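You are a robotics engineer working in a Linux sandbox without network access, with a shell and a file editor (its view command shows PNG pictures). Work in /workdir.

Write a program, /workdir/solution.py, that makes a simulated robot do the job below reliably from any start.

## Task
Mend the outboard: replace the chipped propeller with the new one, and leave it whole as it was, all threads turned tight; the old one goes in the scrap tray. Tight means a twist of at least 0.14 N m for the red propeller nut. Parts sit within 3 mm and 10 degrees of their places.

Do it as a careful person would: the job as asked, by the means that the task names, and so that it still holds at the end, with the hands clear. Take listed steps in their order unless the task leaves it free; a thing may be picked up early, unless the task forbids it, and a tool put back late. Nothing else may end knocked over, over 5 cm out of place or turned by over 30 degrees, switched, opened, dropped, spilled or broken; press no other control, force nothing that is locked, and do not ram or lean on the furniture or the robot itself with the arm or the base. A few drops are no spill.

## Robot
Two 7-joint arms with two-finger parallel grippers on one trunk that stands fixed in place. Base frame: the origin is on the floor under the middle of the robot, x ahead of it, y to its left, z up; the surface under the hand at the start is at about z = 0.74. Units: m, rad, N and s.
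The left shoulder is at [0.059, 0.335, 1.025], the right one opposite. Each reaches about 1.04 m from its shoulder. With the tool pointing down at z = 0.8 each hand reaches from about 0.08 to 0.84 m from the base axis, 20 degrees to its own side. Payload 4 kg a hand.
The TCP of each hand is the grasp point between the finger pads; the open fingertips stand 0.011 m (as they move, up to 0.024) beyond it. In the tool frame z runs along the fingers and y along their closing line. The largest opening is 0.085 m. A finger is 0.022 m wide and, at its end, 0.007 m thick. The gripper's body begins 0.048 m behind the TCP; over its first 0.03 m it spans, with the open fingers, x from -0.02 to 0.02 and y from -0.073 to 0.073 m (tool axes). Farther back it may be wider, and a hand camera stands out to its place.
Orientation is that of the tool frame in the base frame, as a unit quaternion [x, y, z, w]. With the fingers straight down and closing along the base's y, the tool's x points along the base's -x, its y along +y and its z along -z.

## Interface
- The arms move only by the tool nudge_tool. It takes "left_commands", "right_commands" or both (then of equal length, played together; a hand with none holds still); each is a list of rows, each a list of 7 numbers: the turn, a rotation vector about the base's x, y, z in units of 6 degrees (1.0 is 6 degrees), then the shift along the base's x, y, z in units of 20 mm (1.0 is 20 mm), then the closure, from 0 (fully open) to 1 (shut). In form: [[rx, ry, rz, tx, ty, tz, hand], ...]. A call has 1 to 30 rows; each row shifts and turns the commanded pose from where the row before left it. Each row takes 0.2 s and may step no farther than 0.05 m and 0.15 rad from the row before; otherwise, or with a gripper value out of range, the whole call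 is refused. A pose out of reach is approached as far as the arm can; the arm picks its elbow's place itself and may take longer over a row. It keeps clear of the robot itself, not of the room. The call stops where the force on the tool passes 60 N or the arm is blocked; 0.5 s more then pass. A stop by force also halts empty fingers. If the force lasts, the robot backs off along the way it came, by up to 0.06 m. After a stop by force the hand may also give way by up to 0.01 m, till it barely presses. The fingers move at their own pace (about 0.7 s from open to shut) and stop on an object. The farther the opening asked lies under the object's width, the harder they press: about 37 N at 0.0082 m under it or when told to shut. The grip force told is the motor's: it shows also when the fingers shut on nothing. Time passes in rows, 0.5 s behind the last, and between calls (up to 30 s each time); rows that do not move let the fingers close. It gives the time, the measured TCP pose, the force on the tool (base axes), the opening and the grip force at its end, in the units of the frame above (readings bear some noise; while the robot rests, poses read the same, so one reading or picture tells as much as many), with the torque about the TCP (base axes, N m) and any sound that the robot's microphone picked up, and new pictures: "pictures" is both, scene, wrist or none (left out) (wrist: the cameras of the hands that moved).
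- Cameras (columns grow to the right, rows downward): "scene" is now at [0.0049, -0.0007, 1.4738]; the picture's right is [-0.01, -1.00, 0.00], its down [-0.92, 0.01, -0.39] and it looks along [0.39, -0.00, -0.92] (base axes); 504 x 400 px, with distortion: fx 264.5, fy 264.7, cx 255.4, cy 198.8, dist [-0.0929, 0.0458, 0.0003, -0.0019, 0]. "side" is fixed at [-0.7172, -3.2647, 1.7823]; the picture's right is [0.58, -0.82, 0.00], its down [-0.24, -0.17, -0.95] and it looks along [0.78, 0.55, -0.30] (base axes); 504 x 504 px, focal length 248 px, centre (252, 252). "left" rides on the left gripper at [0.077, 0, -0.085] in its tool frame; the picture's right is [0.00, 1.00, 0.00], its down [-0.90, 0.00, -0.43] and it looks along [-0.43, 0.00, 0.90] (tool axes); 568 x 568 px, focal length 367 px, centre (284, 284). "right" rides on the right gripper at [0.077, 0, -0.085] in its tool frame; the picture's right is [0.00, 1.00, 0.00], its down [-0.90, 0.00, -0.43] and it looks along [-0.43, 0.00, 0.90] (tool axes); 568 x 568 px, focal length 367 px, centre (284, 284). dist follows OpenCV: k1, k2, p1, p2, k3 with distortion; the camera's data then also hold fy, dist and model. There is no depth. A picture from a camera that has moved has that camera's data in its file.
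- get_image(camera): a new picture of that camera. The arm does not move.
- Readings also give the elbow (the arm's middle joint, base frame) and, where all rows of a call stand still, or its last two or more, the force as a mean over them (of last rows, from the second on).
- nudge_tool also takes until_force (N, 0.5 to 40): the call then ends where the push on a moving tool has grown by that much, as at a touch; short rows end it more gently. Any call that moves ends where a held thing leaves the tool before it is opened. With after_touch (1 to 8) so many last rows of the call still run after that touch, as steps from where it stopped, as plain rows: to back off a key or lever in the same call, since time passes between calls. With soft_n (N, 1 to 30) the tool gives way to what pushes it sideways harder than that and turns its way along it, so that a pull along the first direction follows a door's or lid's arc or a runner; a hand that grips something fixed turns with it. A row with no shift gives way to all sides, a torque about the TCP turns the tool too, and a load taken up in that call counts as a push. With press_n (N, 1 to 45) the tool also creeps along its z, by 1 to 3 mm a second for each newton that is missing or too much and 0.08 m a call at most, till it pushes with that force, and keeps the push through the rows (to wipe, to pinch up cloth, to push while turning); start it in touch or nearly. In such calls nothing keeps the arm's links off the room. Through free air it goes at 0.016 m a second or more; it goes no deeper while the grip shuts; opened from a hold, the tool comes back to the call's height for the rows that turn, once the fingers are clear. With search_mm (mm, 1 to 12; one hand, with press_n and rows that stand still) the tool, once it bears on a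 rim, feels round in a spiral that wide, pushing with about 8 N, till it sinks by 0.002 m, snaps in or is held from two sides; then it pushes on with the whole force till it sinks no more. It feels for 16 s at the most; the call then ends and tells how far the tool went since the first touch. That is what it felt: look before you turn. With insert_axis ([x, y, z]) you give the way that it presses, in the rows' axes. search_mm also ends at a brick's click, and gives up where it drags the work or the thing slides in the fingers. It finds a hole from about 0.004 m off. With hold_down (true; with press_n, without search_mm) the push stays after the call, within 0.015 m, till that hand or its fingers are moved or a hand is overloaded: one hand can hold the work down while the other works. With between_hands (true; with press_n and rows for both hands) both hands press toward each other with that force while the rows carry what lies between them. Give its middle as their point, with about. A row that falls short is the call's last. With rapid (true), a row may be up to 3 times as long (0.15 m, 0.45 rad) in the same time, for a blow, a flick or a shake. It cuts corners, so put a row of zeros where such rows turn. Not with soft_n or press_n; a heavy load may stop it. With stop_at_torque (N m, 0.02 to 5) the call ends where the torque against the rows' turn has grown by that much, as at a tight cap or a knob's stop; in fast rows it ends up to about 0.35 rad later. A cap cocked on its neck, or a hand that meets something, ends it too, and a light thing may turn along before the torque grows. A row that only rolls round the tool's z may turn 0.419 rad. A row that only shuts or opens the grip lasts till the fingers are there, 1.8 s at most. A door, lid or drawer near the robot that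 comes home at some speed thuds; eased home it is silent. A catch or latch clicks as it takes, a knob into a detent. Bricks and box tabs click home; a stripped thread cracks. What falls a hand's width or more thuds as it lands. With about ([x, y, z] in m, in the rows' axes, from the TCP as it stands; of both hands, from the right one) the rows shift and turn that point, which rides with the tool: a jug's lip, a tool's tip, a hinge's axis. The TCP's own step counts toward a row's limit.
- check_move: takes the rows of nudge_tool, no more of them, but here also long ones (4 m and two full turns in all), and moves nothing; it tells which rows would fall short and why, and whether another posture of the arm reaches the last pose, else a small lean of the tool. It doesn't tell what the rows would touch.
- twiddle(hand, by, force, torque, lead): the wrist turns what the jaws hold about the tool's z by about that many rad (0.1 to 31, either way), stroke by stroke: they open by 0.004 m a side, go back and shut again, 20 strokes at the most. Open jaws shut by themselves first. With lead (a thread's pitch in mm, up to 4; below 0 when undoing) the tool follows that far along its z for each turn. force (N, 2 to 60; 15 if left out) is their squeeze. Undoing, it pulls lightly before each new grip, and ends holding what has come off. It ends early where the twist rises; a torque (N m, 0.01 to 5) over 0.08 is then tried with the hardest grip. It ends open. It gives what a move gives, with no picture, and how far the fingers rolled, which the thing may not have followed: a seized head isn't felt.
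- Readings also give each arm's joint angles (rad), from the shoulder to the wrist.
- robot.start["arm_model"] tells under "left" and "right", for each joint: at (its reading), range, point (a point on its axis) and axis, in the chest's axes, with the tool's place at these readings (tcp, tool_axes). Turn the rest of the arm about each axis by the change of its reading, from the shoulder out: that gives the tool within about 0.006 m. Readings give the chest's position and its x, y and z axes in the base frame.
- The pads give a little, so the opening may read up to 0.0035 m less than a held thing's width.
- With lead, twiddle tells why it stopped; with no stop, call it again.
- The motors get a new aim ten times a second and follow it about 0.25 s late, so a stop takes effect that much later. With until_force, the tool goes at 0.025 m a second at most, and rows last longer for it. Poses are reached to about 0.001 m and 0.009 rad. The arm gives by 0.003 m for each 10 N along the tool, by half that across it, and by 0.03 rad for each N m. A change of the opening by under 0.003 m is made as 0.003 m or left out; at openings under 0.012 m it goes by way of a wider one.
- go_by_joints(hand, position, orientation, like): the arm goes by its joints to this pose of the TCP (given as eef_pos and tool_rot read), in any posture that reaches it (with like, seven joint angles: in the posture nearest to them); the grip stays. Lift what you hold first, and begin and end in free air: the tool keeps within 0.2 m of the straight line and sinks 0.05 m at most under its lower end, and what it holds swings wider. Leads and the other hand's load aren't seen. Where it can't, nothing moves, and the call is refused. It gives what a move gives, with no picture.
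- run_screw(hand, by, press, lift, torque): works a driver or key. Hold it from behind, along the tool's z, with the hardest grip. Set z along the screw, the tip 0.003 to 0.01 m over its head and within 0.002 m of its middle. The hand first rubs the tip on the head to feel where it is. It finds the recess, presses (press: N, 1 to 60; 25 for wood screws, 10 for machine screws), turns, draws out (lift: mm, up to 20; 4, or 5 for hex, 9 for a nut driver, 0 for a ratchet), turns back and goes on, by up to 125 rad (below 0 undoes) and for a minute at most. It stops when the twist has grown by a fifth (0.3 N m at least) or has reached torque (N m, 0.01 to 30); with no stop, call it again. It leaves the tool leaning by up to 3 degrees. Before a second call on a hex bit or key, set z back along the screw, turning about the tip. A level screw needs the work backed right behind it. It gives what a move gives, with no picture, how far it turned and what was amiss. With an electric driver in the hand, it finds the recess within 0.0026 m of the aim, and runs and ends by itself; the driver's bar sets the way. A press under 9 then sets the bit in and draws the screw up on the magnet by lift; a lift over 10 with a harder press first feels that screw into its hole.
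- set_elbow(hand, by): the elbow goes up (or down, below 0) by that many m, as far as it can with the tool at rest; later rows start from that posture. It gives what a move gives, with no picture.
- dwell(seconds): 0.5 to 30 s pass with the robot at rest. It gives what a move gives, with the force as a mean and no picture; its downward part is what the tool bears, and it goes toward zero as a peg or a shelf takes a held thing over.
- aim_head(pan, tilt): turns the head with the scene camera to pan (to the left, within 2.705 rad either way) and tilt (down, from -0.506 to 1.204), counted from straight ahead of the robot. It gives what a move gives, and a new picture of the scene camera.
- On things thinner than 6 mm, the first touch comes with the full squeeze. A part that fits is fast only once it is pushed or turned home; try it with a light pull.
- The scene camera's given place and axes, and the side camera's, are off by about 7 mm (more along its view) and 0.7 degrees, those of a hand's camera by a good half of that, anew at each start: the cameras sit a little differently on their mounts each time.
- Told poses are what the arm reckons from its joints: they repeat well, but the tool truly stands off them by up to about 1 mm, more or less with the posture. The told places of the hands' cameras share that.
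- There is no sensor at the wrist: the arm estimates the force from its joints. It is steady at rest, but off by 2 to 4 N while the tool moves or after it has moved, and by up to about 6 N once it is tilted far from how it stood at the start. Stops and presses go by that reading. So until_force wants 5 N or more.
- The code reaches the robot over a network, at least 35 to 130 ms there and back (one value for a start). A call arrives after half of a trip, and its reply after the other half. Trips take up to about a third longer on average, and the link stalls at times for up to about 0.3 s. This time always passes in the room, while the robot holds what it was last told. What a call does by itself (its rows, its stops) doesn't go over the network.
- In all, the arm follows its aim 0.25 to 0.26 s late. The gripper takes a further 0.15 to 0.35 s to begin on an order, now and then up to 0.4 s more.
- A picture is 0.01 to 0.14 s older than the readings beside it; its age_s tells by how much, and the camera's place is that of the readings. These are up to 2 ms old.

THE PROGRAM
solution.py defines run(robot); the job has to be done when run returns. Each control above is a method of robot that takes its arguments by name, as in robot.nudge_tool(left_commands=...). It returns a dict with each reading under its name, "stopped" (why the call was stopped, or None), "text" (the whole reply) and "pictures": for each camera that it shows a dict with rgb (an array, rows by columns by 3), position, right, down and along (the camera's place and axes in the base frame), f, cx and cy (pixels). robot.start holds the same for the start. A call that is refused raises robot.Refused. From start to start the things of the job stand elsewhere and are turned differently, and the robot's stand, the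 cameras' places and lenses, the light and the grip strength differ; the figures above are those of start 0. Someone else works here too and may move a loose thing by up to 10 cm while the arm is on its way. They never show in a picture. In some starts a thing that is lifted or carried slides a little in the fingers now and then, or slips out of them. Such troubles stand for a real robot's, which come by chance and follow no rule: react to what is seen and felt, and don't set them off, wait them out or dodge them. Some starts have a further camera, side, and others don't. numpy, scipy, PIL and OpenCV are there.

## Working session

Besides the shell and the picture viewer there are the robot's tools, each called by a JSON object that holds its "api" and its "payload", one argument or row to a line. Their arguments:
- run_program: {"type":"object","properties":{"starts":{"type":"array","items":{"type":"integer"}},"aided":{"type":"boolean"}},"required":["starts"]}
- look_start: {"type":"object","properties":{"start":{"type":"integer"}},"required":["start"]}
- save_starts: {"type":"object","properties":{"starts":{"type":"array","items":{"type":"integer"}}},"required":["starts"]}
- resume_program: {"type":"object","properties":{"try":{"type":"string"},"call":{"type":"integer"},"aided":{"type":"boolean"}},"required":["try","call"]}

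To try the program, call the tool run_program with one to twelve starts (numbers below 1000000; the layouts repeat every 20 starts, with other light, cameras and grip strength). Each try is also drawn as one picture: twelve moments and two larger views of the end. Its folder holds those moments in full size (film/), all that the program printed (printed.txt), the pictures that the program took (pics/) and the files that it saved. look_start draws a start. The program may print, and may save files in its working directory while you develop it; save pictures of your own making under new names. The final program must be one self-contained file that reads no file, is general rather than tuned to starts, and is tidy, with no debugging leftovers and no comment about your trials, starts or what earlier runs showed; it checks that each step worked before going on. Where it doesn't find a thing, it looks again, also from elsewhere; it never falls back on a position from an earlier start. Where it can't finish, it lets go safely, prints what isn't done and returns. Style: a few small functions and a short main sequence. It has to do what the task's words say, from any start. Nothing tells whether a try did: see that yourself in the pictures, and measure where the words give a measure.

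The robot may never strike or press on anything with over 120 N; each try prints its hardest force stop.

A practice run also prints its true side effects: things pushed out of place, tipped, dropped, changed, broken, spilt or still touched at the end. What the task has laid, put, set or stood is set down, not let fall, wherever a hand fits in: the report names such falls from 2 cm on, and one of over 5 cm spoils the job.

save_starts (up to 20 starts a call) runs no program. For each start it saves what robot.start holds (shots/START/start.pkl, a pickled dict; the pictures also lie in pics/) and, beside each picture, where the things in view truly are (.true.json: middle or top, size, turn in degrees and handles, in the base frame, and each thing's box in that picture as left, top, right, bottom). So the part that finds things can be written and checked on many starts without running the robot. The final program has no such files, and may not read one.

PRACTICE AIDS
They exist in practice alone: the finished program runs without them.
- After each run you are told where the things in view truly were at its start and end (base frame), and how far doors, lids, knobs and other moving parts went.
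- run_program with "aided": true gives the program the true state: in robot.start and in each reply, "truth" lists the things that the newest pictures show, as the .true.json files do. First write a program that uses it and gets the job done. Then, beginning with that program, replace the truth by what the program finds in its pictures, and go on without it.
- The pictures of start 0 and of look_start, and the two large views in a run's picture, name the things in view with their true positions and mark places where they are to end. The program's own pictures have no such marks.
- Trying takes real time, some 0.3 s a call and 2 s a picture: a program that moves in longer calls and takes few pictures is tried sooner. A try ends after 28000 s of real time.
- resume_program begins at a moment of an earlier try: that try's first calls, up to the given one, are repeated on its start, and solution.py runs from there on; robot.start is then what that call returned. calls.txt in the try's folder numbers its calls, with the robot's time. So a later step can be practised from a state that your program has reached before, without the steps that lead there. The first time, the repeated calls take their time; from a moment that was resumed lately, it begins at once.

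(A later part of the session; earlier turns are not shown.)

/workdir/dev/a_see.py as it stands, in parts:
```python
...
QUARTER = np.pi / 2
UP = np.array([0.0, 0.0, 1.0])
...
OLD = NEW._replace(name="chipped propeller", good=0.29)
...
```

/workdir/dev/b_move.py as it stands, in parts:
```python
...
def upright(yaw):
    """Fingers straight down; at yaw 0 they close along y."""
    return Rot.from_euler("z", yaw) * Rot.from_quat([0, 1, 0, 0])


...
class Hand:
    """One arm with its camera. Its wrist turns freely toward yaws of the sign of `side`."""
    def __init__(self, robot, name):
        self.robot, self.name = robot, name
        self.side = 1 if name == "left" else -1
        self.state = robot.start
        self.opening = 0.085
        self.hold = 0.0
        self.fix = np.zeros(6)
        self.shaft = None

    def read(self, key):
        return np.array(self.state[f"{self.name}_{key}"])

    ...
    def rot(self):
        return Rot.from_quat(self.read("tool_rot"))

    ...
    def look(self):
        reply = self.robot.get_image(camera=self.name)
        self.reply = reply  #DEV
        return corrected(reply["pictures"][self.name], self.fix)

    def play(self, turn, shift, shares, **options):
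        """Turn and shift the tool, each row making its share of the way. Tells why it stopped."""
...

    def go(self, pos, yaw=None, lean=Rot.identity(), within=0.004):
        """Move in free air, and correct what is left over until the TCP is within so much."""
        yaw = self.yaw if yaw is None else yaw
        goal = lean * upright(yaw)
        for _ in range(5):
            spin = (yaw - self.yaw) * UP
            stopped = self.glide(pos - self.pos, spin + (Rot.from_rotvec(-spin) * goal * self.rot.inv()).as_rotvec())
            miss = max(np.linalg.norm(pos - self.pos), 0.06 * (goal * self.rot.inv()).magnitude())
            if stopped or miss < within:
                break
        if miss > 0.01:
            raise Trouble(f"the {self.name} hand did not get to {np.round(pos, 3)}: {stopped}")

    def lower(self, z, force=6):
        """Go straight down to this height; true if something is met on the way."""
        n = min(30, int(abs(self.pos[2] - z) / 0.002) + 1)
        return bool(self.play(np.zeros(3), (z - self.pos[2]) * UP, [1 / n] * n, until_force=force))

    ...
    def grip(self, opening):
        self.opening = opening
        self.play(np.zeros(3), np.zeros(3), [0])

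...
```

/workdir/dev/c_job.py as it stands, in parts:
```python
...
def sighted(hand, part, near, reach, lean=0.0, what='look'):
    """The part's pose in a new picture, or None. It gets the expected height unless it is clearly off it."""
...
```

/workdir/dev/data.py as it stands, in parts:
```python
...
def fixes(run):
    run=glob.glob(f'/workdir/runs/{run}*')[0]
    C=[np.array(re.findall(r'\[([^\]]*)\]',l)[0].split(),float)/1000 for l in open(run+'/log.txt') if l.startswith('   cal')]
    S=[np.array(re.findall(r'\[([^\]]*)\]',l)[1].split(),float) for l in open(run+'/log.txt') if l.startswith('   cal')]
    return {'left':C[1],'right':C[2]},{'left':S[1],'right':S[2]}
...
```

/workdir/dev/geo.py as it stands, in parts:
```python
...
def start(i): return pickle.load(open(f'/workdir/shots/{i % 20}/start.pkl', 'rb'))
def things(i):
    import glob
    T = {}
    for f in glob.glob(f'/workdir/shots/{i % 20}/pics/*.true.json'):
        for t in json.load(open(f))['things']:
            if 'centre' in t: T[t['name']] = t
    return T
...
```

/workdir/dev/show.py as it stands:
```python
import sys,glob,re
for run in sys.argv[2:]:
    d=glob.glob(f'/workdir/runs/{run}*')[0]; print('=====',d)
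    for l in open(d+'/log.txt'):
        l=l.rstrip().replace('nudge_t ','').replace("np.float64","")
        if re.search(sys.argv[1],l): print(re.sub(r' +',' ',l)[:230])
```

View /workdir/m0.png

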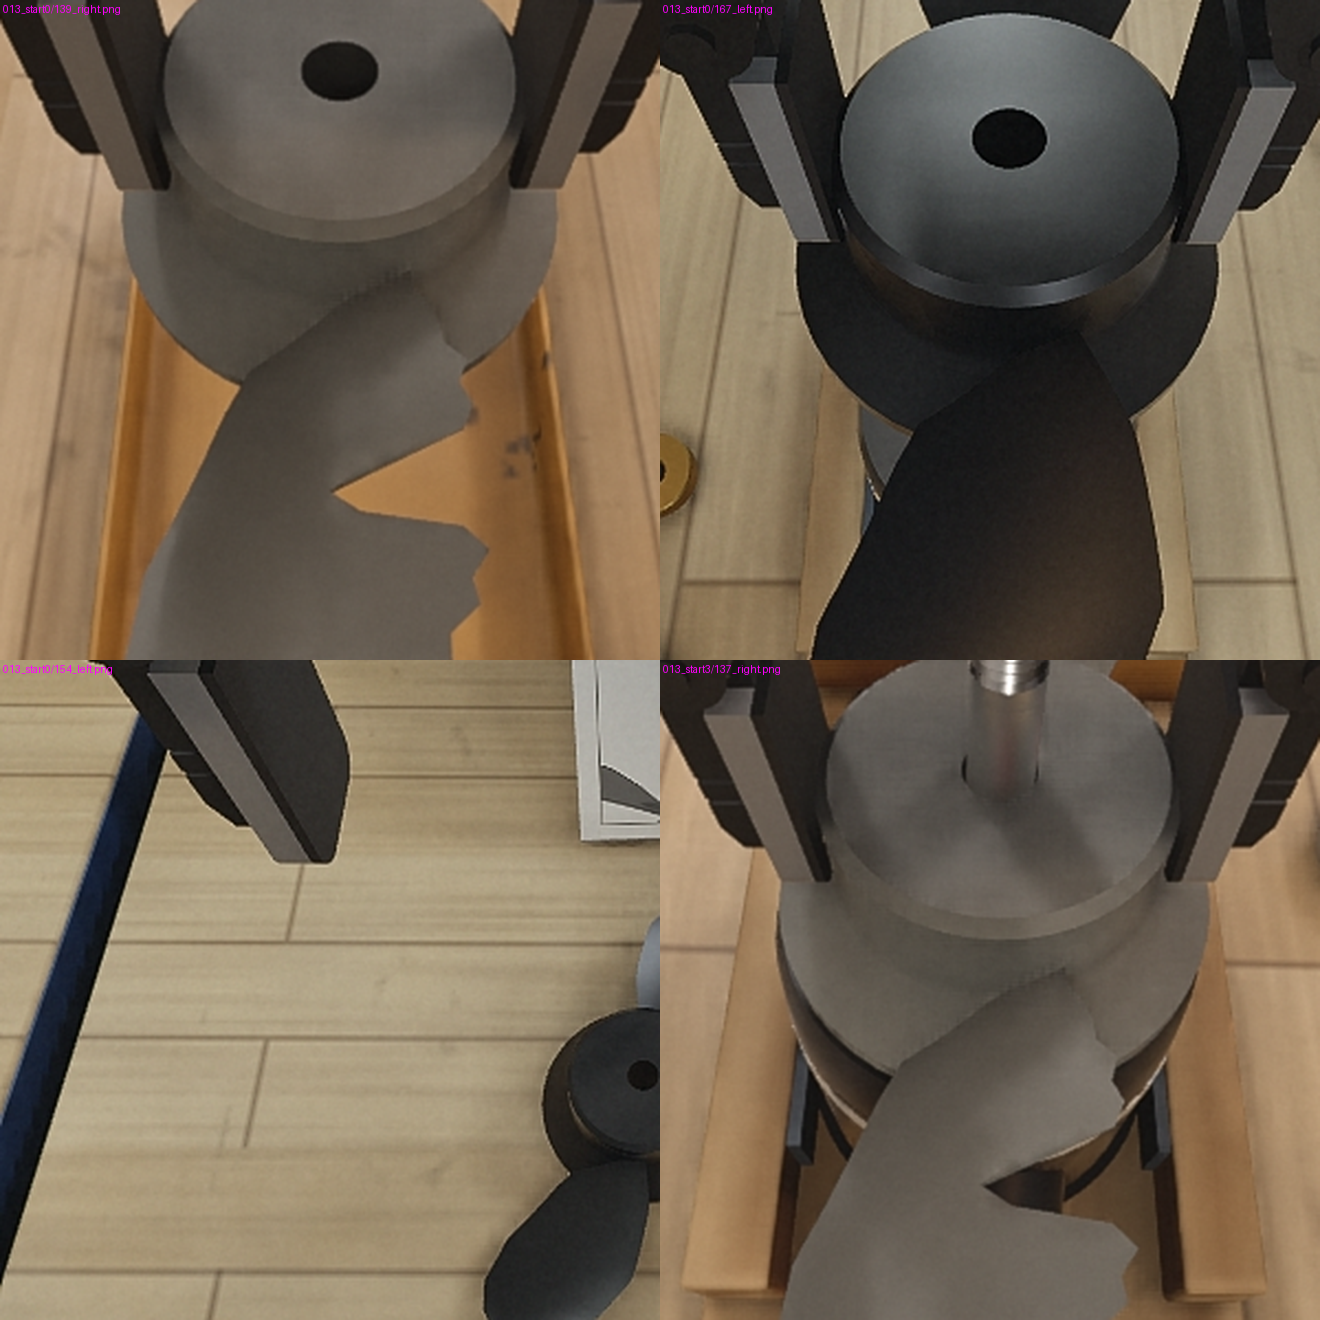

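```bash
cd /workdir/dev; cat > x1.py <<'E'

def run(robot):
    h = Hand(robot, "right"); h.opening = 0
    for k in range(14):
        h.play(np.zeros(3), [0, 0, 0.002], [0.5, 0.5, 0, 0])
        print('X', h.pos, h.read('wrist_force'), h.read('wrist_torque'), h.read('joint angles'), h.state['stopped'])
E
cat > bx.sh <<'E'
#!/bin/bash
cd /workdir/dev; cat a_see.py b_move.py c_job.py $1 z_log.py > ../solution.py
E
chmod +x bx.sh; ./bx.sh x1.py
```

```text
(no output)
```

{"api": "resume_program", "payload": {
  "try": "013_start3",
  "call": 114,
  "aided": true
}}

```text
start 3: the program ran to its end; ended at 441 s after 14 calls; force stops 0; side effects: chipped propeller is still touched; picture: runs/014_start3/film.png
truly, at the start (base frame, m): new propeller middle [0.564, 0.236, 0.757], turned -41.0 degrees; brass thrust washer middle [0.623, -0.005, 0.866], turned -90.0 degrees; zinc anode middle [0.623, -0.005, 0.877], turned -90.0 degrees; red propeller nut middle [0.623, -0.005, 0.893], turned -90.0 degrees; chipped propeller middle [0.623, -0.005, 0.845], turned -90.0 degrees; scrap tray top [0.623, -0.267, 0.743], turned 90.0 degrees
truly, at the end (base frame, m): new propeller middle [0.564, 0.236, 0.757], turned -41.0 degrees; brass thrust washer middle [0.497, -0.005, 0.744], turned -90.0 degrees; zinc anode middle [0.497, -0.08, 0.747], turned -90.0 degrees; red propeller nut middle [0.499, -0.155, 0.749], turned -91.0 degrees; chipped propeller middle [0.623, -0.005, 0.846], turned -90.0 degrees; scrap tray top [0.623, -0.267, 0.743], turned 90.0 degrees; electric outboard leaflet middle [0.839, -0.099, 0.873], turned -88.0 degrees; scrap tray middle [0.623, -0.267, 0.755], turned -90.0 degrees; distributor cap middle [0.713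, 0.62, 0.79], turned -90.0 degrees
6.2] [-0.34  0.01  0.19] [ 0.419  1.    -0.283  0.846  0.237  1.328  0.941] None
X [ 0.6235 -0.0046  0.8675] [  5.5   7.7 -16.7] [-0.3   0.02  0.18] [ 0.419  1.002 -0.283  0.845  0.237  1.33   0.941] None
X [ 0.6235 -0.0046  0.8676] [  6.3   8.2 -16.5] [-0.33  0.07  0.17] [ 0.419  1.004 -0.283  0.84   0.237  1.335  0.942] None
X [ 0.6233 -0.0049  0.8679] [  6.1   8.  -15.3] [-0.36  0.07  0.19] [ 0.419  1.004 -0.283  0.838  0.236  1.339  0.942] None
X [ 0.6233 -0.0049  0.8679] [  7.6   8.8 -17.2] [-0.17  0.    0.16] [ 0.419  1.004 -0.283  0.84   0.236  1.337  0.942] None
X [ 0.6233 -0.0049  0.8679] [  7.7   8.8 -15.9] [-0.27  0.    0.22] [ 0.419  1.004 -0.283  0.84   0.236  1.339  0.942] None
```

```bash
cd /workdir/dev; python3 show.py '^X' 014; python3 show.py 'nudge|held chip' 013_start0 | sed -n '/#11[0-9]/p;/#12[0-3]/p'
```

```text
===== /workdir/runs/014_start3
X [ 0.6233 -0.0046 0.8672] [-1.7 2.9 -3.9] [-0.39 0.1 0.1 ] [ 0.419 0.99 -0.281 0.871 0.239 1.304 0.937] None
X [ 0.6233 -0.0046 0.8673] [-2. 3.3 -8.4] [-0.48 0.09 0.15] [ 0.419 0.991 -0.281 0.867 0.239 1.306 0.937] None
X [ 0.6234 -0.0046 0.8673] [ -1.4 3.7 -13.4] [-0.29 0.24 0.2 ] [ 0.419 0.991 -0.281 0.866 0.239 1.307 0.937] None
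X [ 0.6234 -0.0046 0.8673] [ -1.2 3.9 -13.8] [-0.36 0.29 0.21] [ 0.419 0.993 -0.281 0.862 0.237 1.311 0.939] None
X [ 0.6234 -0.0046 0.8674] [ 2.4 5.4 -15.1] [-0.33 0.23 0.17] [ 0.419 0.993 -0.281 0.864 0.237 1.311 0.937] None
X [ 0.6234 -0.0046 0.8674] [ 1.4 5.3 -15.4] [-0.32 0.08 0.17] [ 0.419 0.993 -0.281 0.86 0.237 1.312 0.939] None
X [ 0.6234 -0.0046 0.8674] [ 4. 6.4 -16.3] [-0.35 0.02 0.18] [ 0.419 0.995 -0.281 0.859 0.237 1.314 0.939] None
X [ 0.6235 -0.0046 0.8675] [ 3.6 6.8 -16.7] [-0.29 0.04 0.17] [ 0.419 0.998 -0.281 0.852 0.237 1.323 0.941] None
X [ 0.6235 -0.0046 0.8675] [ 4.4 7.2 -16.2] [-0.34 0.01 0.19] [ 0.419 1. -0.283 0.846 0.237 1.328 0.941] None
X [ 0.6235 -0.0046 0.8675] [ 5.5 7.7 -16.7] [-0.3 0.02 0.18] [ 0.419 1.002 -0.283 0.845 0.237 1.33 0.941] None
X [ 0.6235 -0.0046 0.8676] [ 6.3 8.2 -16.5] [-0.33 0.07 0.17] [ 0.419 1.004 -0.283 0.84 0.237 1.335 0.942] None
X [ 0.6233 -0.0049 0.8679] [ 6.1 8. -15.3] [-0.36 0.07 0.19] [ 0.419 1.004 -0.283 0.838 0.236 1.339 0.942] None
X [ 0.6233 -0.0049 0.8679] [ 7.6 8.8 -17.2] [-0.17 0. 0.16] [ 0.419 1.004 -0.283 0.84 0.236 1.337 0.942] None
X [ 0.6233 -0.0049 0.8679] [ 7.7 8.8 -15.9] [-0.27 0. 0.22] [ 0.419 1.004 -0.283 0.84 0.236 1.339 0.942] None
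```

```bash
cd /workdir/dev; grep -n -v ' look ' ../runs/013_start0/log.txt | sed -n '/#10[89] /,/#12[01] /p' | cut -c1-170; cat > x1.py <<'E'

def run(robot):
    h = Hand(robot, "right"); h.opening = 0
    for k in range(22):
        h.play(np.zeros(3), [0, 0, 0.002 if k < 14 else 0.006], [0.5, 0.5, 0, 0])
        print('X', h.pos, h.read('wrist_force'), h.read('wrist_torque'), h.read('joint angles'), h.state['stopped'])
E
./bx.sh x1.py
```

```text
153:#108 t408 nudge_t r  [0.4229, -0.0538, 0.9403] [-89.5  -0.2  -0. ] F [-1.4, 1.0, -1.8] w 0.0756 0.0 E 1.3911  
154:#109 t409 nudge_t r  [0.4225, -0.0539, 0.9026] [-89.4  -0.2  -0. ] F [-0.5, 1.9, -1.9] w 0.0756 0.1 E 1.3812  
156:   near chipped propeller 0.36 tcp [ 0.1  0.2 74.3] z 0.8283 yaw -90.0 tilt 0.0 tint [0.06 0.08] err ([-0.3, 1.0, 0.3], 'yaw', -90.0, 'tilt', 0)
157:#111 t411 nudge_t r  [0.4226, -0.0538, 0.8986] [-90.    0.3   0. ] F [-0.8, 0.6, -1.3] w 0.0756 0.0 E 1.381  
158:#112 t415 nudge_t r {'until_force': 6} [0.4232, -0.0541, 0.8684] [-89.9   0.3   0. ] F [-1.0, 2.1, -0.5] w 0.0756 0.1 E 1.37  
159:#113 t417 nudge_t r  [0.4228, -0.0541, 0.8685] [-89.9   0.3   0. ] F [-1.1, 2.4, -0.5] w 0.0509 36.5 E 1.37  
161:   held chipped propeller 0.35 tcp [ 0.1  0.2 41.1] z 0.8274 yaw -90.0 tilt 0.7 tint [0.06 0.08] err ([-0.1, 1.1, -0.6], 'yaw', -90.0, 'tilt', 0)
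162:#115 t422 nudge_t r  [0.4226, -0.0547, 0.9485] [-89.8   0.1   0.2] F [-2.2, 0.5, -1.5] w 0.0509 37.2 E 1.3949  
164:   held chipped propeller 0.44 tcp [ 0.1  0.1 41.3] z 0.9072 yaw -90.0 tilt 0.4 tint [0.06 0.08] err ([-0.3, 0.5, -0.8], 'yaw', -90.0, 'tilt', 0)
165:#117 aim_head {'pan': -0.4, 'tilt': 1.0}
166:   tray 0.63 [ 0.422 -0.318  0.74   1.564  0.     0.   ]
167:#118 t430 nudge_t r  [0.4229, -0.3181, 0.9494] [-90.3  -0.   -0.2] F [-0.5, 0.1, -1.9] w 0.0509 36.8 E 1.4269  
169:   held chipped propeller 0.44 tcp [-0.1 -0.  41.2] z 0.9082 yaw -90.0 tilt 0.1 tint [0.06 0.07] err ([-0.3, 0.8, -0.8], 'yaw', -90.0, 'tilt', 0)
170:#120 aim_head {'pan': -0.4, 'tilt': 1.0}
```

{"api": "resume_program", "payload": {
  "try": "013_start0",
  "call": 114,
  "aided": true
}}

```text
start 0: the program ran to its end; ended at 447 s after 22 calls; force stops 0; side effects: chipped propeller is still touched; picture: runs/015_start0/film.png
truly, at the start (base frame, m): new propeller middle [0.459, 0.179, 0.757], turned 160.0 degrees; brass thrust washer middle [0.423, -0.055, 0.866], turned -90.0 degrees; zinc anode middle [0.423, -0.055, 0.877], turned -90.0 degrees; red propeller nut middle [0.423, -0.055, 0.893], turned -90.0 degrees; chipped propeller middle [0.423, -0.055, 0.845], turned -90.0 degrees; scrap tray top [0.423, -0.317, 0.743], turned 90.0 degrees; scrap tray middle [0.423, -0.317, 0.755], turned -90.0 degrees; electric outboard leaflet middle [0.681, -0.001, 0.873], turned -87.0 degrees
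truly, at the end (base frame, m): new propeller middle [0.459, 0.179, 0.757], turned 160.0 degrees; brass thrust washer middle [0.298, -0.054, 0.744], turned -90.0 degrees; zinc anode middle [0.297, -0.129, 0.747], turned -90.0 degrees; red propeller nut middle [0.298, -0.204, 0.749], turned -90.0 degrees; chipped propeller middle [0.423, -0.055, 0.92], turned -90.0 degrees; scrap tray top [0.423, -0.317, 0.743], turned 90.0 degrees; electric outboard leaflet middle [0.681, -0.001, 0.873], turned -87.0 degrees; scrap tray middle [0.423, -0.317, 0.755], turned -90.0 degrees; distributor cap middle [0.513, 0.57, 0.79], turned -90.0 degrees
0.7  -1.3 -18.2] [-0.17 -0.09 -0.09] [ 0.271  0.559 -0.569  1.679  0.342  1.002  0.616] None
X [ 0.4228 -0.0541  0.9202] [ -1.8   0.5 -16.7] [ 0.03 -0.17 -0.01] [ 0.262  0.541 -0.578  1.66   0.33   1.033  0.63 ] None
X [ 0.4234 -0.0538  0.9323] [-3.7 -0.1 -0.6] [ 0.18 -0.34  0.17] [ 0.26   0.525 -0.583  1.642  0.319  1.063  0.637] None
X [ 0.4229 -0.0542  0.9348] [-2.7 -0.1 -1.1] [-0.05 -0.28  0.06] [ 0.258  0.522 -0.585  1.639  0.318  1.07   0.639] None
X [ 0.4225 -0.054   0.938 ] [ 0.8  0.4 -3. ] [-0.06  0.22  0.03] [ 0.258  0.518 -0.586  1.634  0.314  1.079  0.642] None
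X [ 0.423  -0.054   0.9439] [-2.1 -0.1 -2.9] [-0.03 -0.18 -0.05] [ 0.255  0.511 -0.59   1.623  0.309  1.094  0.648] None
```

```bash
cd /workdir/dev; python3 show.py '^X' 015; cat > x2.py <<'E'

def run(robot):
    h = Hand(robot, "left"); h.opening = 0
    for k in range(44):
        h.play(np.zeros(3), [0, 0, -0.002], [0.5, 0.5, 0, 0])
        print('X', h.pos, h.read('wrist_force'), h.read('wrist_torque'), h.state['stopped'])
        if h.read('wrist_force')[2] > 42: break
    h.look()
E
./bx.sh x2.py
```

```text
===== /workdir/runs/015_start0
X [ 0.4229 -0.054 0.8685] [-0.6 2.8 -6.5] [-0.15 -0.11 0.04] [ 0.288 0.616 -0.541 1.73 0.382 0.899 0.585] None
X [ 0.4229 -0.054 0.8685] [ -0.9 2.7 -11.5] [-0.19 -0.15 0.15] [ 0.288 0.616 -0.541 1.73 0.382 0.899 0.585] None
X [ 0.4229 -0.054 0.8685] [ -0.4 3.4 -18.3] [-0.16 -0.18 0.07] [ 0.288 0.616 -0.543 1.73 0.382 0.901 0.585] None
X [ 0.423 -0.0542 0.8694] [ -0.6 2.8 -18.9] [-0.13 -0.2 0.03] [ 0.286 0.614 -0.543 1.728 0.38 0.902 0.586] None
X [ 0.4225 -0.0545 0.8718] [ -1.1 1.7 -19.9] [-0.1 -0.12 -0.03] [ 0.284 0.611 -0.545 1.726 0.377 0.909 0.588] None
X [ 0.4224 -0.0544 0.8731] [ -0.5 1.7 -19.4] [-0.07 -0.09 -0.01] [ 0.283 0.607 -0.546 1.724 0.375 0.913 0.59 ] None
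X [ 0.4225 -0.0545 0.8753] [ -0.7 1.9 -19.5] [-0.1 -0.15 0.06] [ 0.284 0.602 -0.546 1.726 0.377 0.915 0.588] None
X [ 0.4225 -0.0546 0.8767] [ 0.2 2.4 -20.7] [-0.02 -0.14 0.09] [ 0.284 0.6 -0.548 1.723 0.375 0.918 0.59 ] None
X [ 0.4226 -0.0547 0.8792] [ -2.2 1. -21.5] [ 0.14 -0.03 0.05] [ 0.281 0.599 -0.55 1.717 0.37 0.927 0.595] None
X [ 0.4227 -0.0543 0.8814] [ -0.4 -1.3 -20.6] [-0.05 -0.09 -0.04] [ 0.283 0.595 -0.55 1.716 0.37 0.934 0.593] None
X [ 0.4224 -0.0545 0.8833] [ -0.1 0.4 -20. ] [ 0.01 -0.04 -0.06] [ 0.281 0.592 -0.553 1.714 0.368 0.935 0.597] None
X [ 0.4227 -0.0545 0.8851] [ -3.1 0.2 -18.8] [ 0. 0.03 -0.04] [ 0.278 0.59 -0.555 1.71 0.365 0.942 0.6 ] None
X [ 0.4228 -0.0548 0.8868] [ 0.1 0.8 -19.4] [-0.04 0.02 -0.06] [ 0.278 0.586 -0.557 1.71 0.363 0.944 0.6 ] None
X [ 0.4224 -0.0546 0.8896] [ -0.4 2.2 -19. ] [-0.47 -0.03 -0.06] [ 0.278 0.583 -0.557 1.707 0.361 0.951 0.602] None
X [ 0.4226 -0.0545 0.8948] [ -1. 1.9 -20.4] [-0.22 -0.19 -0.12] [ 0.274 0.574 -0.562 1.698 0.354 0.967 0.607] None
X [ 0.4225 -0.0545 0.9014] [ -2.7 1.2 -19.2] [-0.07 -0.17 -0.11] [ 0.271 0.567 -0.567 1.688 0.347 0.986 0.614] None
X [ 0.4227 -0.0545 0.9074] [ -0.7 -1.3 -18.2] [-0.17 -0.09 -0.09] [ 0.271 0.559 -0.569 1.679 0.342 1.002 0.616] None
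X [ 0.4228 -0.0541 0.9202] [ -1.8 0.5 -16.7] [ 0.03 -0.17 -0.01] [ 0.262 0.541 -0.578 1.66 0.33 1.033 0.63 ] None
X [ 0.4234 -0.0538 0.9323] [-3.7 -0.1 -0.6] [ 0.18 -0.34 0.17] [ 0.26 0.525 -0.583 1.642 0.319 1.063 0.637] None
X [ 0.4229 -0.0542 0.9348] [-2.7 -0.1 -1.1] [-0.05 -0.28 0.06] [ 0.258 0.522 -0.585 1.639 0.318 1.07 0.639] None
X [ 0.4225 -0.054 0.938 ] [ 0.8 0.4 -3. ] [-0.06 0.22 0.03] [ 0.258 0.518 -0.586 1.634 0.314 1.079 0.642] None
X [ 0.423 -0.054 0.9439] [-2.1 -0.1 -2.9] [-0.03 -0.18 -0.05] [ 0.255 0.511 -0.59 1.623 0.309 1.094 0.648] None
```

{"api": "resume_program", "payload": {
  "try": "013_start0",
  "call": 148,
  "aided": true
}}

```text
start 0: the program ran to its end; ended at 556 s after 44 calls; force stops 0; side effects: new propeller is still touched; picture: runs/016_start0/film.png
truly, at the start (base frame, m): new propeller middle [0.459, 0.179, 0.757], turned 160.0 degrees; brass thrust washer middle [0.423, -0.055, 0.866], turned -90.0 degrees; zinc anode middle [0.423, -0.055, 0.877], turned -90.0 degrees; red propeller nut middle [0.423, -0.055, 0.893], turned -90.0 degrees; chipped propeller middle [0.423, -0.055, 0.845], turned -90.0 degrees; scrap tray top [0.423, -0.317, 0.743], turned 90.0 degrees; scrap tray middle [0.423, -0.317, 0.755], turned -90.0 degrees; electric outboard leaflet middle [0.681, -0.001, 0.873], turned -87.0 degrees
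truly, at the end (base frame, m): new propeller middle [0.423, -0.055, 0.845], turned -89.0 degrees; brass thrust washer middle [0.298, -0.054, 0.744], turned -90.0 degrees; zinc anode middle [0.297, -0.129, 0.747], turned -90.0 degrees; red propeller nut middle [0.298, -0.204, 0.749], turned -90.0 degrees; chipped propeller middle [0.422, -0.319, 0.761], turned -90.0 degrees; scrap tray top [0.423, -0.317, 0.743], turned 90.0 degrees; electric outboard leaflet middle [0.681, -0.001, 0.873], turned -87.0 degrees; scrap tray middle [0.423, -0.317, 0.755], turned -90.0 degrees; remote receiver middle [0.563, -0.62, 0.752], turned 0.0 degrees; decoy wing middle [0.316, -0.71, 0.759], turned 0.0 degrees; battery hatch middle [0.563, -0.755, 0.752], turned -90.0 degrees
5] [-0.05  0.04  0.05] None
X [ 0.423  -0.0545  0.8682] [-1.9  2.  21.7] [-0.04  0.05  0.08] None
X [ 0.4231 -0.0545  0.8682] [-2.3  2.8 25.2] [0.02 0.11 0.07] None
X [ 0.4231 -0.0545  0.8681] [-2.5  3.6 28.9] [0.08 0.18 0.08] None
X [ 0.4231 -0.0546  0.868 ] [-2.9  4.3 32.1] [0.08 0.22 0.08] None
X [ 0.4232 -0.0546  0.8679] [-3.1  5.  34.3] [0.06 0.3  0.13] None
X [ 0.4232 -0.055   0.8642] [-3.   3.4 29.9] [0.23 0.11 0.12] None
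X [ 0.4231 -0.0551  0.864 ] [-4.1  5.3 33.7] [0.21 0.09 0.14] None
X [ 0.4232 -0.0551  0.8637] [-4.3  6.1 37.8] [0.25 0.17 0.11] None
X [ 0.4233 -0.055   0.8635] [-4.4  6.4 39.4] [0.3  0.22 0.12] None
X [ 0.4233 -0.0551  0.8634] [-4.7  7.3 43. ] [0.32 0.28 0.11] None
```

```bash
cd /workdir/dev; python3 show.py '^X|look' 016
```

```text
===== /workdir/runs/016_start0
X [ 0.4231 -0.0543 0.9239] [ 2.6 -2.2 4.1] [0.18 0.09 0.16] None
X [ 0.423 -0.0543 0.9239] [ 2.5 -1.6 5.6] [0.13 0.1 0.15] None
X [ 0.4231 -0.0544 0.9238] [0.5 0.2 9.6] [0.21 0.16 0.16] None
X [ 0.4229 -0.0545 0.9218] [ 0.4 1.3 11. ] [-0.03 0.09 0.13] None
X [ 0.4229 -0.0545 0.9218] [-0.5 1.1 13.4] [-0.03 0.09 0.13] None
X [ 0.423 -0.0544 0.9207] [-0.6 1.3 14.5] [-0.02 0.06 0.09] None
X [ 0.4229 -0.0546 0.919 ] [ 1.2 1.5 17.4] [-0.01 0.19 0. ] None
X [ 0.4228 -0.0545 0.9177] [ 1.4 1.4 18.3] [0.06 0.21 0.02] None
X [ 0.4229 -0.0546 0.9152] [ 1.5 1.6 16.1] [-0.03 0.17 0.03] None
X [ 0.423 -0.0545 0.913 ] [ 1.5 0.4 17.4] [0.11 0.16 0.07] None
X [ 0.4228 -0.0548 0.9112] [ 0.7 0.1 17.6] [0.09 0.07 0.12] None
X [ 0.4228 -0.0545 0.9089] [ 0.6 -0.9 17.8] [0.22 0.14 0.11] None
X [ 0.4229 -0.0546 0.9072] [-1.3 0.2 19.1] [0.26 0.11 0.09] None
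X [ 0.4229 -0.0547 0.9055] [ 0. 0.4 18.5] [0.11 0.15 0.07] None
X [ 0.4228 -0.0545 0.9034] [ 0.5 0.4 17.5] [ 0.08 0.24 -0.01] None
X [ 0.4229 -0.0546 0.9013] [-0.2 0.5 17.4] [0.09 0.05 0.01] None
X [ 0.4227 -0.0546 0.8992] [-0.5 0.2 17.4] [0.16 0.04 0.01] None
X [ 0.4229 -0.0547 0.8972] [-1. 0. 17.5] [ 0.18 -0.11 0.03] None
X [ 0.423 -0.0545 0.8951] [ 0.6 0.6 16.7] [0.11 0.23 0.02] None
X [ 0.423 -0.0545 0.8936] [ 0.8 1. 16.5] [0.1 0.23 0.02] None
X [ 0.4228 -0.0544 0.8917] [-0.6 0.8 16.4] [ 0.2 0.04 -0.05] None
X [ 0.4231 -0.0545 0.8899] [-2. 0.5 16.4] [ 0.31 -0.13 -0.01] None
X [ 0.4229 -0.0544 0.8876] [-1. 0.8 16.5] [ 0.29 0.01 -0.04] None
X [ 0.423 -0.0545 0.8859] [-0.5 0.3 17.9] [ 0.24 0.05 -0.03] None
X [ 0.4229 -0.0546 0.8838] [ 0.1 0.5 16. ] [0.14 0.07 0.03] None
X [ 0.4229 -0.0547 0.8815] [ 0.4 1.6 16.1] [-0.01 0.01 0.07] None
X [ 0.4228 -0.0545 0.8791] [ 0.4 0.3 18. ] [ 0.16 -0.03 0.11] None
X [ 0.4229 -0.0545 0.877 ] [ 0.2 0.1 18.6] [ 0.15 -0.03 0.11] None
X [ 0.423 -0.0546 0.875 ] [-0.7 0.8 16.3] [-0.06 -0.11 0.15] None
X [ 0.4229 -0.0546 0.8735] [-0.7 1.3 17.4] [-0.11 -0.06 0.1 ] None
X [ 0.423 -0.0544 0.8715] [-0.8 1.6 18.9] [-0.19 -0.07 0.14] None
X [ 0.423 -0.0544 0.8695] [-0.1 0.6 17.4] [-0.05 0.07 0.14] None
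X [ 0.423 -0.0545 0.8682] [-1.3 0.8 17.5] [-0.05 0.04 0.05] None
X [ 0.423 -0.0545 0.8682] [-1.9 2. 21.7] [-0.04 0.05 0.08] None
X [ 0.4231 -0.0545 0.8682] [-2.3 2.8 25.2] [0.02 0.11 0.07] None
X [ 0.4231 -0.0545 0.8681] [-2.5 3.6 28.9] [0.08 0.18 0.08] None
X [ 0.4231 -0.0546 0.868 ] [-2.9 4.3 32.1] [0.08 0.22 0.08] None
X [ 0.4232 -0.0546 0.8679] [-3.1 5. 34.3] [0.06 0.3 0.13] None
X [ 0.4232 -0.055 0.8642] [-3. 3.4 29.9] [0.23 0.11 0.12] None
X [ 0.4231 -0.0551 0.864 ] [-4.1 5.3 33.7] [0.21 0.09 0.14] None
X [ 0.4232 -0.0551 0.8637] [-4.3 6.1 37.8] [0.25 0.17 0.11] None
X [ 0.4233 -0.055 0.8635] [-4.4 6.4 39.4] [0.3 0.22 0.12] None
X [ 0.4233 -0.0551 0.8634] [-4.7 7.3 43. ] [0.32 0.28 0.11] None
#44 look l [0.4246, -0.1314, 0.9479] TRUTH [["newpro", [0.423, -0.055, 0.845], -89.0, 0], ["thruwas", [0.298, -0.054, 0.744], -90.0, 0], ["zincano", [0.297, -0.129, 0.747], -90.0, 0], ["propnut", [0.298, -0.204, 0.749], -90.0, 0],
```

```bash
cd /workdir/dev; cat > stat.py <<'E'
from geo import start, things
import numpy as np
from scipy.spatial.transform import Rotation as Rot
from scipy.optimize import least_squares
np.set_printoptions(suppress=True,linewidth=200,precision=2)
def fk(S,side,q):
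    m=S['arm_model'][side]; turn,shift,P,A=np.eye(3),np.array(S['chest position']),[],[]
    for a,at,p,ax in zip(q,m['at'],m['point'],m['axis']):
        P.append(turn@p+shift); A.append(turn@ax); turn=turn@Rot.from_rotvec((a-at)*np.array(ax)).as_matrix(); shift=P[-1]-turn@p
    return np.array(P),np.array(A),turn@m['tcp']+shift,turn@np.transpose(m['tool_axes'])
def torques(S,side,q):
    P,A,t,R=fk(S,side,q); mix=lambda a,b,k:a+(b-a)*k
    M=[(1,1.164,mix(P[1],P[3],.237)),(2,1.164,mix(P[1],P[3],.777)),(3,.93,mix(P[3],P[5],.24)),(4,.678,mix(P[3],P[5],.866)),(5,.678,mix(P[5],t,.147)),(6,.364,mix(P[5],t,.44)),(6,1.0,mix(P[5],t,.7))]
    g=np.array([sum(np.cross(c-P[j],[0,0,9.81*m])@A[j] for k,m,c in M if k>=j) for j in range(7)])
    f=np.array([np.cross(t-P[j],[0,0,1])@A[j] for j in range(7)])
    lim=np.array([36,36,36,36,8.3,8.3,8.3])
    F=(lim-g*np.sign(f))/np.maximum(abs(f),1e-6)
    return F,P
def ik(S,side,tcp,R,q3,near):
    def ms(q):
        P,A,t,T=fk(S,side,q); return np.r_[t-tcp,.3*(T-R).ravel(),.1*(q[2]-q3),.001*(q-near)]
    lo,hi=[-3,.03,-3,.05,-3,-2.04,-6],[3,2.19,3,2.53,3,2.04,6]
    r=least_squares(ms,np.clip(near,lo,hi),bounds=(lo,hi)); return r.x,np.abs(r.fun[:12]).max()
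def up(yaw): return Rot.from_euler('z',yaw)*Rot.from_quat([0,1,0,0])
if __name__=='__main__':
    print([tuple(things(i)['red propeller nut']['centre'][:2]) for i in range(20)])
    S=start(3); q0=np.array([0.419,0.99,-0.281,0.871,0.239,1.304,0.937]); print(torques(S,'right',q0)[0].clip(0,99))
    for xy in ([.623,-.005],[.523,.095],[.423,-.105]):
      for tilt in (0,30,45,55):
        for q3 in (-0.3,-0.8,-1.2,-1.6):
            R=(Rot.from_euler('x',tilt,degrees=True)*up(-np.pi/2)).as_matrix(); o=[]
            for z in (.862,.93):
                q,e=ik(S,'right',np.r_[xy,z],R,q3,q0); F,P=torques(S,'right',q); o.append((F.min().round(),F.argmin()+1))
            print(xy,tilt,q3,o,q,'elbow',P[3],round(e,4))
E
mv stat.py statics.py; python3 statics.py | sed 's/np.float64//g;s/np.int64//g'
```

```text
[(0.423, -0.055), (0.423, 0.095), (0.473, 0.045), (0.623, -0.005), (0.473, 0.095), (0.423, -0.005), (0.423, -0.005), (0.423, -0.005), (0.523, -0.055), (0.473, 0.045), (0.473, -0.105), (0.473, 0.045), (0.423, -0.005), (0.423, -0.105), (0.473, 0.045), (0.423, -0.055), (0.473, 0.045), (0.473, -0.005), (0.473, 0.045), (0.473, -0.105)]
[99.   17.19 99.   93.92 99.   99.   99.  ]
[0.623, -0.005] 0 -0.3 [((17.0), (2)), ((17.0), (2))] [ 0.43  0.95 -0.3   0.75  0.24  1.47  0.94] elbow [ 0.37 -0.19  1.27] 0.0
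[0.623, -0.005] 0 -0.8 [((18.0), (2)), ((18.0), (2))] [ 0.29  1.04 -0.8   0.73  0.67  1.55  0.78] elbow [ 0.41 -0.23  1.24] 0.0
[0.623, -0.005] 0 -1.2 [((18.0), (2)), ((18.0), (2))] [ 0.23  1.14 -1.2   0.73  1.02  1.66  0.67] elbow [ 0.43 -0.25  1.21] 0.0
[0.623, -0.005] 0 -1.6 [((18.0), (2)), ((18.0), (2))] [ 0.22  1.27 -1.6   0.73  1.39  1.82  0.6 ] elbow [ 0.45 -0.26  1.16] 0.0
[0.623, -0.005] 30 -0.3 [((22.0), (2)), ((22.0), (2))] [ 0.15  0.81 -0.3   1.17 -0.32  1.02  1.39] elbow [ 0.36 -0.29  1.31] 0.0
[0.623, -0.005] 30 -0.8 [((26.0), (2)), ((26.0), (2))] [-0.06  0.93 -0.8   1.16  0.16  0.99  1.08] elbow [ 0.39 -0.36  1.28] 0.0
[0.623, -0.005] 30 -1.2 [((28.0), (2)), ((29.0), (2))] [-0.17  1.09 -1.2   1.16  0.6   1.08  0.82] elbow [ 0.42 -0.4   1.23] 0.0
[0.623, -0.005] 30 -1.6 [((29.0), (2)), ((28.0), (2))] [-0.19  1.29 -1.6   1.16  1.03  1.27  0.61] elbow [ 0.45 -0.42  1.15] 0.0
[0.623, -0.005] 45 -0.3 [((24.0), (2)), ((25.0), (2))] [ 0.03  0.84 -0.3   1.3  -0.68  0.95  1.75] elbow [ 0.37 -0.33  1.31] 0.0
[0.623, -0.005] 45 -0.8 [((30.0), (2)), ((30.0), (2))] [-0.2   0.96 -0.8   1.29 -0.17  0.83  1.41] elbow [ 0.39 -0.4   1.27] 0.0
[0.623, -0.005] 45 -1.2 [((34.0), (2)), ((35.0), (2))] [-0.31  1.14 -1.2   1.29  0.37  0.86  1.05] elbow [ 0.42 -0.46  1.21] 0.0
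[0.623, -0.005] 45 -1.6 [((35.0), (2)), ((35.0), (2))] [-0.34  1.37 -1.6   1.28  0.88  1.03  0.74] elbow [ 0.44 -0.48  1.12] 0.0
[0.623, -0.005] 55 -0.3 [((25.0), (2)), ((26.0), (2))] [-0.04  0.89 -0.3   1.36 -0.91  0.98  1.99] elbow [ 0.38 -0.35  1.29] 0.0
[0.623, -0.005] 55 -0.8 [((32.0), (2)), ((33.0), (2))] [-0.27  1.02 -0.8   1.35 -0.41  0.79  1.68] elbow [ 0.4  -0.43  1.25] 0.0
[0.623, -0.005] 55 -1.2 [((38.0), (2)), ((39.0), (2))] [-0.39  1.21 -1.2   1.34  0.18  0.76  1.27] elbow [ 0.42 -0.49  1.18] 0.0
[0.623, -0.005] 55 -1.6 [((40.0), (2)), ((40.0), (2))] [-0.42  1.45 -1.6   1.34  0.78  0.9   0.87] elbow [ 0.44 -0.51  1.08] 0.0
[0.523, 0.095] 0 -0.3 [((19.0), (2)), ((20.0), (2))] [ 0.63  0.88 -0.3   0.89  0.23  1.4   0.71] elbow [ 0.33 -0.14  1.29] 0.0
[0.523, 0.095] 0 -0.8 [((20.0), (2)), ((20.0), (2))] [ 0.47  0.98 -0.8   0.88  0.64  1.48  0.52] elbow [ 0.37 -0.18  1.26] 0.0
[0.523, 0.095] 0 -1.2 [((21.0), (2)), ((21.0), (2))] [ 0.39  1.1  -1.2   0.87  0.98  1.61  0.39] elbow [ 0.41 -0.2   1.22] 0.0
[0.523, 0.095] 0 -1.6 [((21.0), (2)), ((20.0), (2))] [ 0.37  1.25 -1.6   0.87  1.34  1.8   0.3 ] elbow [ 0.43 -0.2   1.16] 0.0
[0.523, 0.095] 30 -0.3 [((26.0), (2)), ((27.0), (2))] [ 0.35  0.7  -0.3   1.41 -0.35  0.8   1.22] elbow [ 0.31 -0.24  1.35] 0.0
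[0.523, 0.095] 30 -0.8 [((31.0), (2)), ((32.0), (2))] [ 0.11  0.82 -0.8   1.39  0.19  0.78  0.83] elbow [ 0.36 -0.3   1.31] 0.0
[0.523, 0.095] 30 -1.2 [((36.0), (2)), ((36.0), (2))] [-0.02  1.   -1.2   1.39  0.69  0.89  0.49] elbow [ 0.41 -0.35  1.26] 0.0
[0.523, 0.095] 30 -1.6 [((36.0), (2)), ((36.0), (2))] [-0.06  1.25 -1.6   1.39  1.13  1.15  0.25] elbow [ 0.46 -0.37  1.17] 0.0
[0.523, 0.095] 45 -0.3 [((28.0), (2)), ((30.0), (2))] [ 0.23  0.71 -0.3   1.58 -0.85  0.7   1.76] elbow [ 0.33 -0.27  1.34] 0.0
[0.523, 0.095] 45 -0.8 [((37.0), (2)), ((39.0), (2))] [-0.04  0.84 -0.8   1.57 -0.25  0.54  1.31] elbow [ 0.37 -0.35  1.31] 0.0
[0.523, 0.095] 45 -1.2 [((37.0), (6)), ((41.0), (6))] [-0.18  1.05 -1.2   1.56  0.5   0.57  0.72] elbow [ 0.41 -0.4   1.24] 0.0
[0.523, 0.095] 45 -1.6 [((30.0), (6)), ((30.0), (6))] [-0.22  1.33 -1.6   1.56  1.11  0.84  0.31] elbow [ 0.45 -0.43  1.13] 0.0
[0.523, 0.095] 55 -0.3 [((30.0), (2)), ((31.0), (2))] [ 0.16  0.76 -0.3   1.66 -1.18  0.75  2.13] elbow [ 0.34 -0.29  1.33] 0.0
[0.523, 0.095] 55 -0.8 [((41.0), (2)), ((43.0), (2))] [-0.11  0.9  -0.8   1.65 -0.67  0.48  1.79] elbow [ 0.38 -0.37  1.29] 0.0
[0.523, 0.095] 55 -1.2 [((42.0), (6)), ((52.0), (6))] [-0.26  1.12 -1.2   1.64  0.28  0.4   1.01] elbow [ 0.42 -0.44  1.21] 0.0
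[0.523, 0.095] 55 -1.6 [((25.0), (6)), ((26.0), (6))] [-0.3   1.42 -1.6   1.64  1.11  0.67  0.38] elbow [ 0.45 -0.46  1.1 ] 0.0
[0.423, -0.105] 0 -0.3 [((48.0), (2)), ((50.0), (2))] [ 0.34  0.42 -0.3   1.74  0.14  1.    0.88] elbow [ 0.22 -0.28  1.41] 0.0
[0.423, -0.105] 0 -0.8 [((56.0), (2)), ((59.0), (2))] [ 0.01  0.53 -0.8   1.73  0.43  1.06  0.61] elbow [ 0.27 -0.33  1.39] 0.0
[0.423, -0.105] 0 -1.2 [((64.0), (2)), ((68.0), (2))] [-0.17  0.72 -1.2   1.72  0.71  1.21  0.35] elbow [ 0.33 -0.38  1.35] 0.0
[0.423, -0.105] 0 -1.6 [((63.0), (2)), ((67.0), (2))] [-0.22  1.02 -1.6   1.72  1.02  1.52  0.07] elbow [ 0.4  -0.42  1.25] 0.0
[0.423, -0.105] 30 -0.3 [((62.0), (2)), ((65.0), (2))] [-0.04  0.38 -0.3   1.99 -0.6   0.76  1.78] elbow [ 0.21 -0.34  1.42] 0.0
[0.423, -0.105] 30 -0.8 [((89.0), (2)), ((79.0), (5))] [-0.4   0.48 -0.8   1.98 -0.26  0.66  1.45] elbow [ 0.23 -0.41  1.4 ] 0.0
[0.423, -0.105] 30 -1.2 [((58.0), (6)), ((84.0), (6))] [-0.6   0.68 -1.2   1.97  0.26  0.65  0.96] elbow [ 0.27 -0.48  1.36] 0.0
[0.423, -0.105] 30 -1.6 [((45.0), (6)), ((48.0), (6))] [-0.66  1.03 -1.6   1.97  0.86  0.9   0.38] elbow [ 0.33 -0.56  1.25] 0.0
[0.423, -0.105] 45 -0.3 [((38.0), (6)), ((51.0), (6))] [-0.21  0.47 -0.3   2.07 -0.95  0.84  2.26] elbow [ 0.24 -0.37  1.4 ] 0.0
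[0.423, -0.105] 45 -0.8 [((68.0), (6)), ((60.0), (5))] [-0.56  0.59 -0.8   2.06 -0.65  0.63  1.97] elbow [ 0.25 -0.46  1.38] 0.0
[0.423, -0.105] 45 -1.2 [((65.0), (6)), ((70.0), (5))] [-0.75  0.81 -1.2   2.05 -0.03  0.51  1.38] elbow [ 0.27 -0.54  1.32] 0.0
[0.423, -0.105] 45 -1.6 [((31.0), (6)), ((35.0), (6))] [-0.81  1.18 -1.6   2.05  0.82  0.7   0.55] elbow [ 0.32 -0.62  1.19] 0.0
[0.423, -0.105] 55 -0.3 [((26.0), (6)), ((31.0), (6))] [-0.3   0.57 -0.3   2.11 -1.1   0.93  2.51] elbow [ 0.27 -0.4   1.38] 0.0
[0.423, -0.105] 55 -0.8 [((35.0), (6)), ((42.0), (6))] [-0.64  0.71 -0.8   2.09 -0.83  0.66  2.26] elbow [ 0.27 -0.5   1.35] 0.0
[0.423, -0.105] 55 -1.2 [((69.0), (3)), ((64.0), (5))] [-0.83  0.95 -1.2   2.09 -0.2   0.47  1.65] elbow [ 0.28 -0.59  1.27] 0.0
[0.423, -0.105] 55 -1.6 [((28.0), (6)), ((32.0), (6))] [-0.88  1.33 -1.6   2.08  0.81  0.62  0.67] elbow [ 0.31 -0.65  1.13] 0.0
```

```bash
cd /workdir/dev; python3 - <<'E'
s=open('b_move.py').read()
s=s.replace('''        self.hold = 0.0
''','''        self.hold = self.lean = 0.0
''')
s=s.replace('''yaw=None, lean=Rot.identity(), within''','''yaw=None, within''').replace("goal = lean * upright(yaw)",'goal = upright(yaw) * Rot.from_euler("y", self.lean)')
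open('b_move.py','w').write(s)
E
grep -h '   cal' ../runs/013_start3/log.txt | cut -c1-90
cat > dev_util.py <<'E'

def hands(robot, cals):
    out = []
    for name, (fix, shaft) in zip(("left", "right"), cals):
        h = Hand(robot, name); h.fix = np.array(fix) / 1000; h.shaft = np.array(shaft); out.append(h)
        h.opening = 0 if h.read("gripper_force") > 5 else float(h.read("grip_width"))
    return out
E
cat > bx.sh <<'E'
#!/bin/bash
# bx.sh experiment.py [run] : experiment with the calibration of that run
cd /workdir/dev
(cat a_see.py b_move.py c_job.py dev_util.py
[ -n "$2" ] && python3 -c "
from data import fixes
F,S=fixes('$2'); print('CALS =',[((F[h]*1000).round(1).tolist(),S[h].tolist()) for h in ('left','right')])"
cat $1 z_log.py) > ../solution.py
E
cat > x3.py <<'E'

def run(robot):
    _, h = hands(robot, CALS)
    h.opening = 0.075
    h.go(np.r_[h.shaft, 0.94], -QUARTER)
    h.lean = 0.7
    h.go(np.r_[h.shaft, 0.92], -QUARTER)
    print('X', h.pos, h.read('joint angles'), h.read('elbow'), h.rot.apply(UP))
    h.state = robot.set_elbow(hand='right', by=-0.07)
    print('X', h.pos, h.read('joint angles'), h.read('elbow'))
    pose = sighted(h, OLD, np.r_[h.shaft, OLD.seat, QUARTER, 0, 0], (0.008, 0.008, 0.006, 0))
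    h.go(np.r_[h.shaft + [0, -0.007], OLD.seat + 0.07], within=0.0008)
    h.lower(OLD.seat + 0.041)
    h.grip(0); h.hold = 0.041
    sighted(h, OLD, np.r_[h.shaft, OLD.seat, QUARTER, 0, 0], (0.008, 0.008, 0.006, 0), lean=0.05)
    for k in range(26):
        h.play(np.zeros(3), [0, 0, 0.002 if k < 14 else 0.006], [0.5, 0.5, 0, 0])
        print('X', h.pos, h.read('wrist_force'), h.read('wrist_torque'), h.read('joint angles'), h.state['stopped'])
    sighted(h, OLD, np.r_[h.pos - [0, -0.007, 0.041], QUARTER, 0, 0], (0.008, 0.008, 0.006, 0), lean=0.05)
E
./bx.sh x3.py 013_start3
```

```text
   cal [-1.8  4.2 -5.4 -7.5  1.5  1.7] [ 0.622  -0.0076] [-1.2 -0.4 -0.   0.2  0.2 -0.   0
   cal [ 0.9 -1.5  1.7  0.3  4.2  0.8] [ 0.6244 -0.0048] [ 0.3  0.1 -0.1  0.  -0.2  1.4  0
   cal [-0.8  1.8  5.1  5.   1.9 -1.4] [ 0.6237 -0.0043] [-0.2  0.   0.6  0.6 -1.2  2.3 -0
```

{"api": "resume_program", "payload": {
  "try": "013_start3",
  "call": 106,
  "aided": true
}}

```text
start 3: the program ran to its end; ended at 459 s after 35 calls; force stops 0; side effects: chipped propeller is still touched; picture: runs/017_start3/film.png
truly, at the start (base frame, m): new propeller middle [0.564, 0.236, 0.757], turned -41.0 degrees; brass thrust washer middle [0.623, -0.005, 0.866], turned -90.0 degrees; zinc anode middle [0.623, -0.005, 0.877], turned -90.0 degrees; red propeller nut middle [0.623, -0.005, 0.893], turned -90.0 degrees; chipped propeller middle [0.623, -0.005, 0.845], turned -90.0 degrees; scrap tray top [0.623, -0.267, 0.743], turned 90.0 degrees
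truly, at the end (base frame, m): new propeller middle [0.564, 0.236, 0.757], turned -41.0 degrees; brass thrust washer middle [0.497, -0.005, 0.744], turned -90.0 degrees; zinc anode middle [0.497, -0.08, 0.747], turned -90.0 degrees; red propeller nut middle [0.499, -0.155, 0.749], turned -91.0 degrees; chipped propeller middle [0.623, -0.005, 0.945], turned -90.0 degrees; scrap tray top [0.623, -0.267, 0.743], turned 90.0 degrees; electric outboard leaflet middle [0.839, -0.099, 0.873], turned -88.0 degrees; scrap tray middle [0.623, -0.267, 0.755], turned -90.0 degrees; distributor cap middle [0.713, 0.62, 0.79], turned -90.0 degrees
3] [ 0.   1.7 -2.6] [-0.08  0.07 -0.03] [-0.278  1.093 -1.185  1.244  0.407  0.934  0.99 ] None
X [ 0.6233 -0.011   0.9458] [ 0.   0.8 -1.5] [-0.12  0.06 -0.08] [-0.278  1.086 -1.189  1.236  0.401  0.946  0.988] None
X [ 0.6232 -0.011   0.9513] [ 0.7  2.2 -3. ] [-0.23  0.1   0.05] [-0.276  1.079 -1.19   1.229  0.398  0.956  0.986] None
X [ 0.6235 -0.0109  0.9573] [ 0.   1.5 -2.3] [-0.14 -0.06  0.11] [-0.276  1.07  -1.194  1.22   0.393  0.969  0.984] None
X [ 0.6236 -0.0111  0.9634] [ 0.2  1.9 -1.8] [-0.2   0.16  0.05] [-0.274  1.063 -1.197  1.213  0.389  0.979  0.983] None
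X [ 0.6232 -0.0108  0.9693] [ 1.1  1.4 -2.7] [-0.18  0.17  0.09] [-0.272  1.056 -1.199  1.204  0.384  0.991  0.981] None
```

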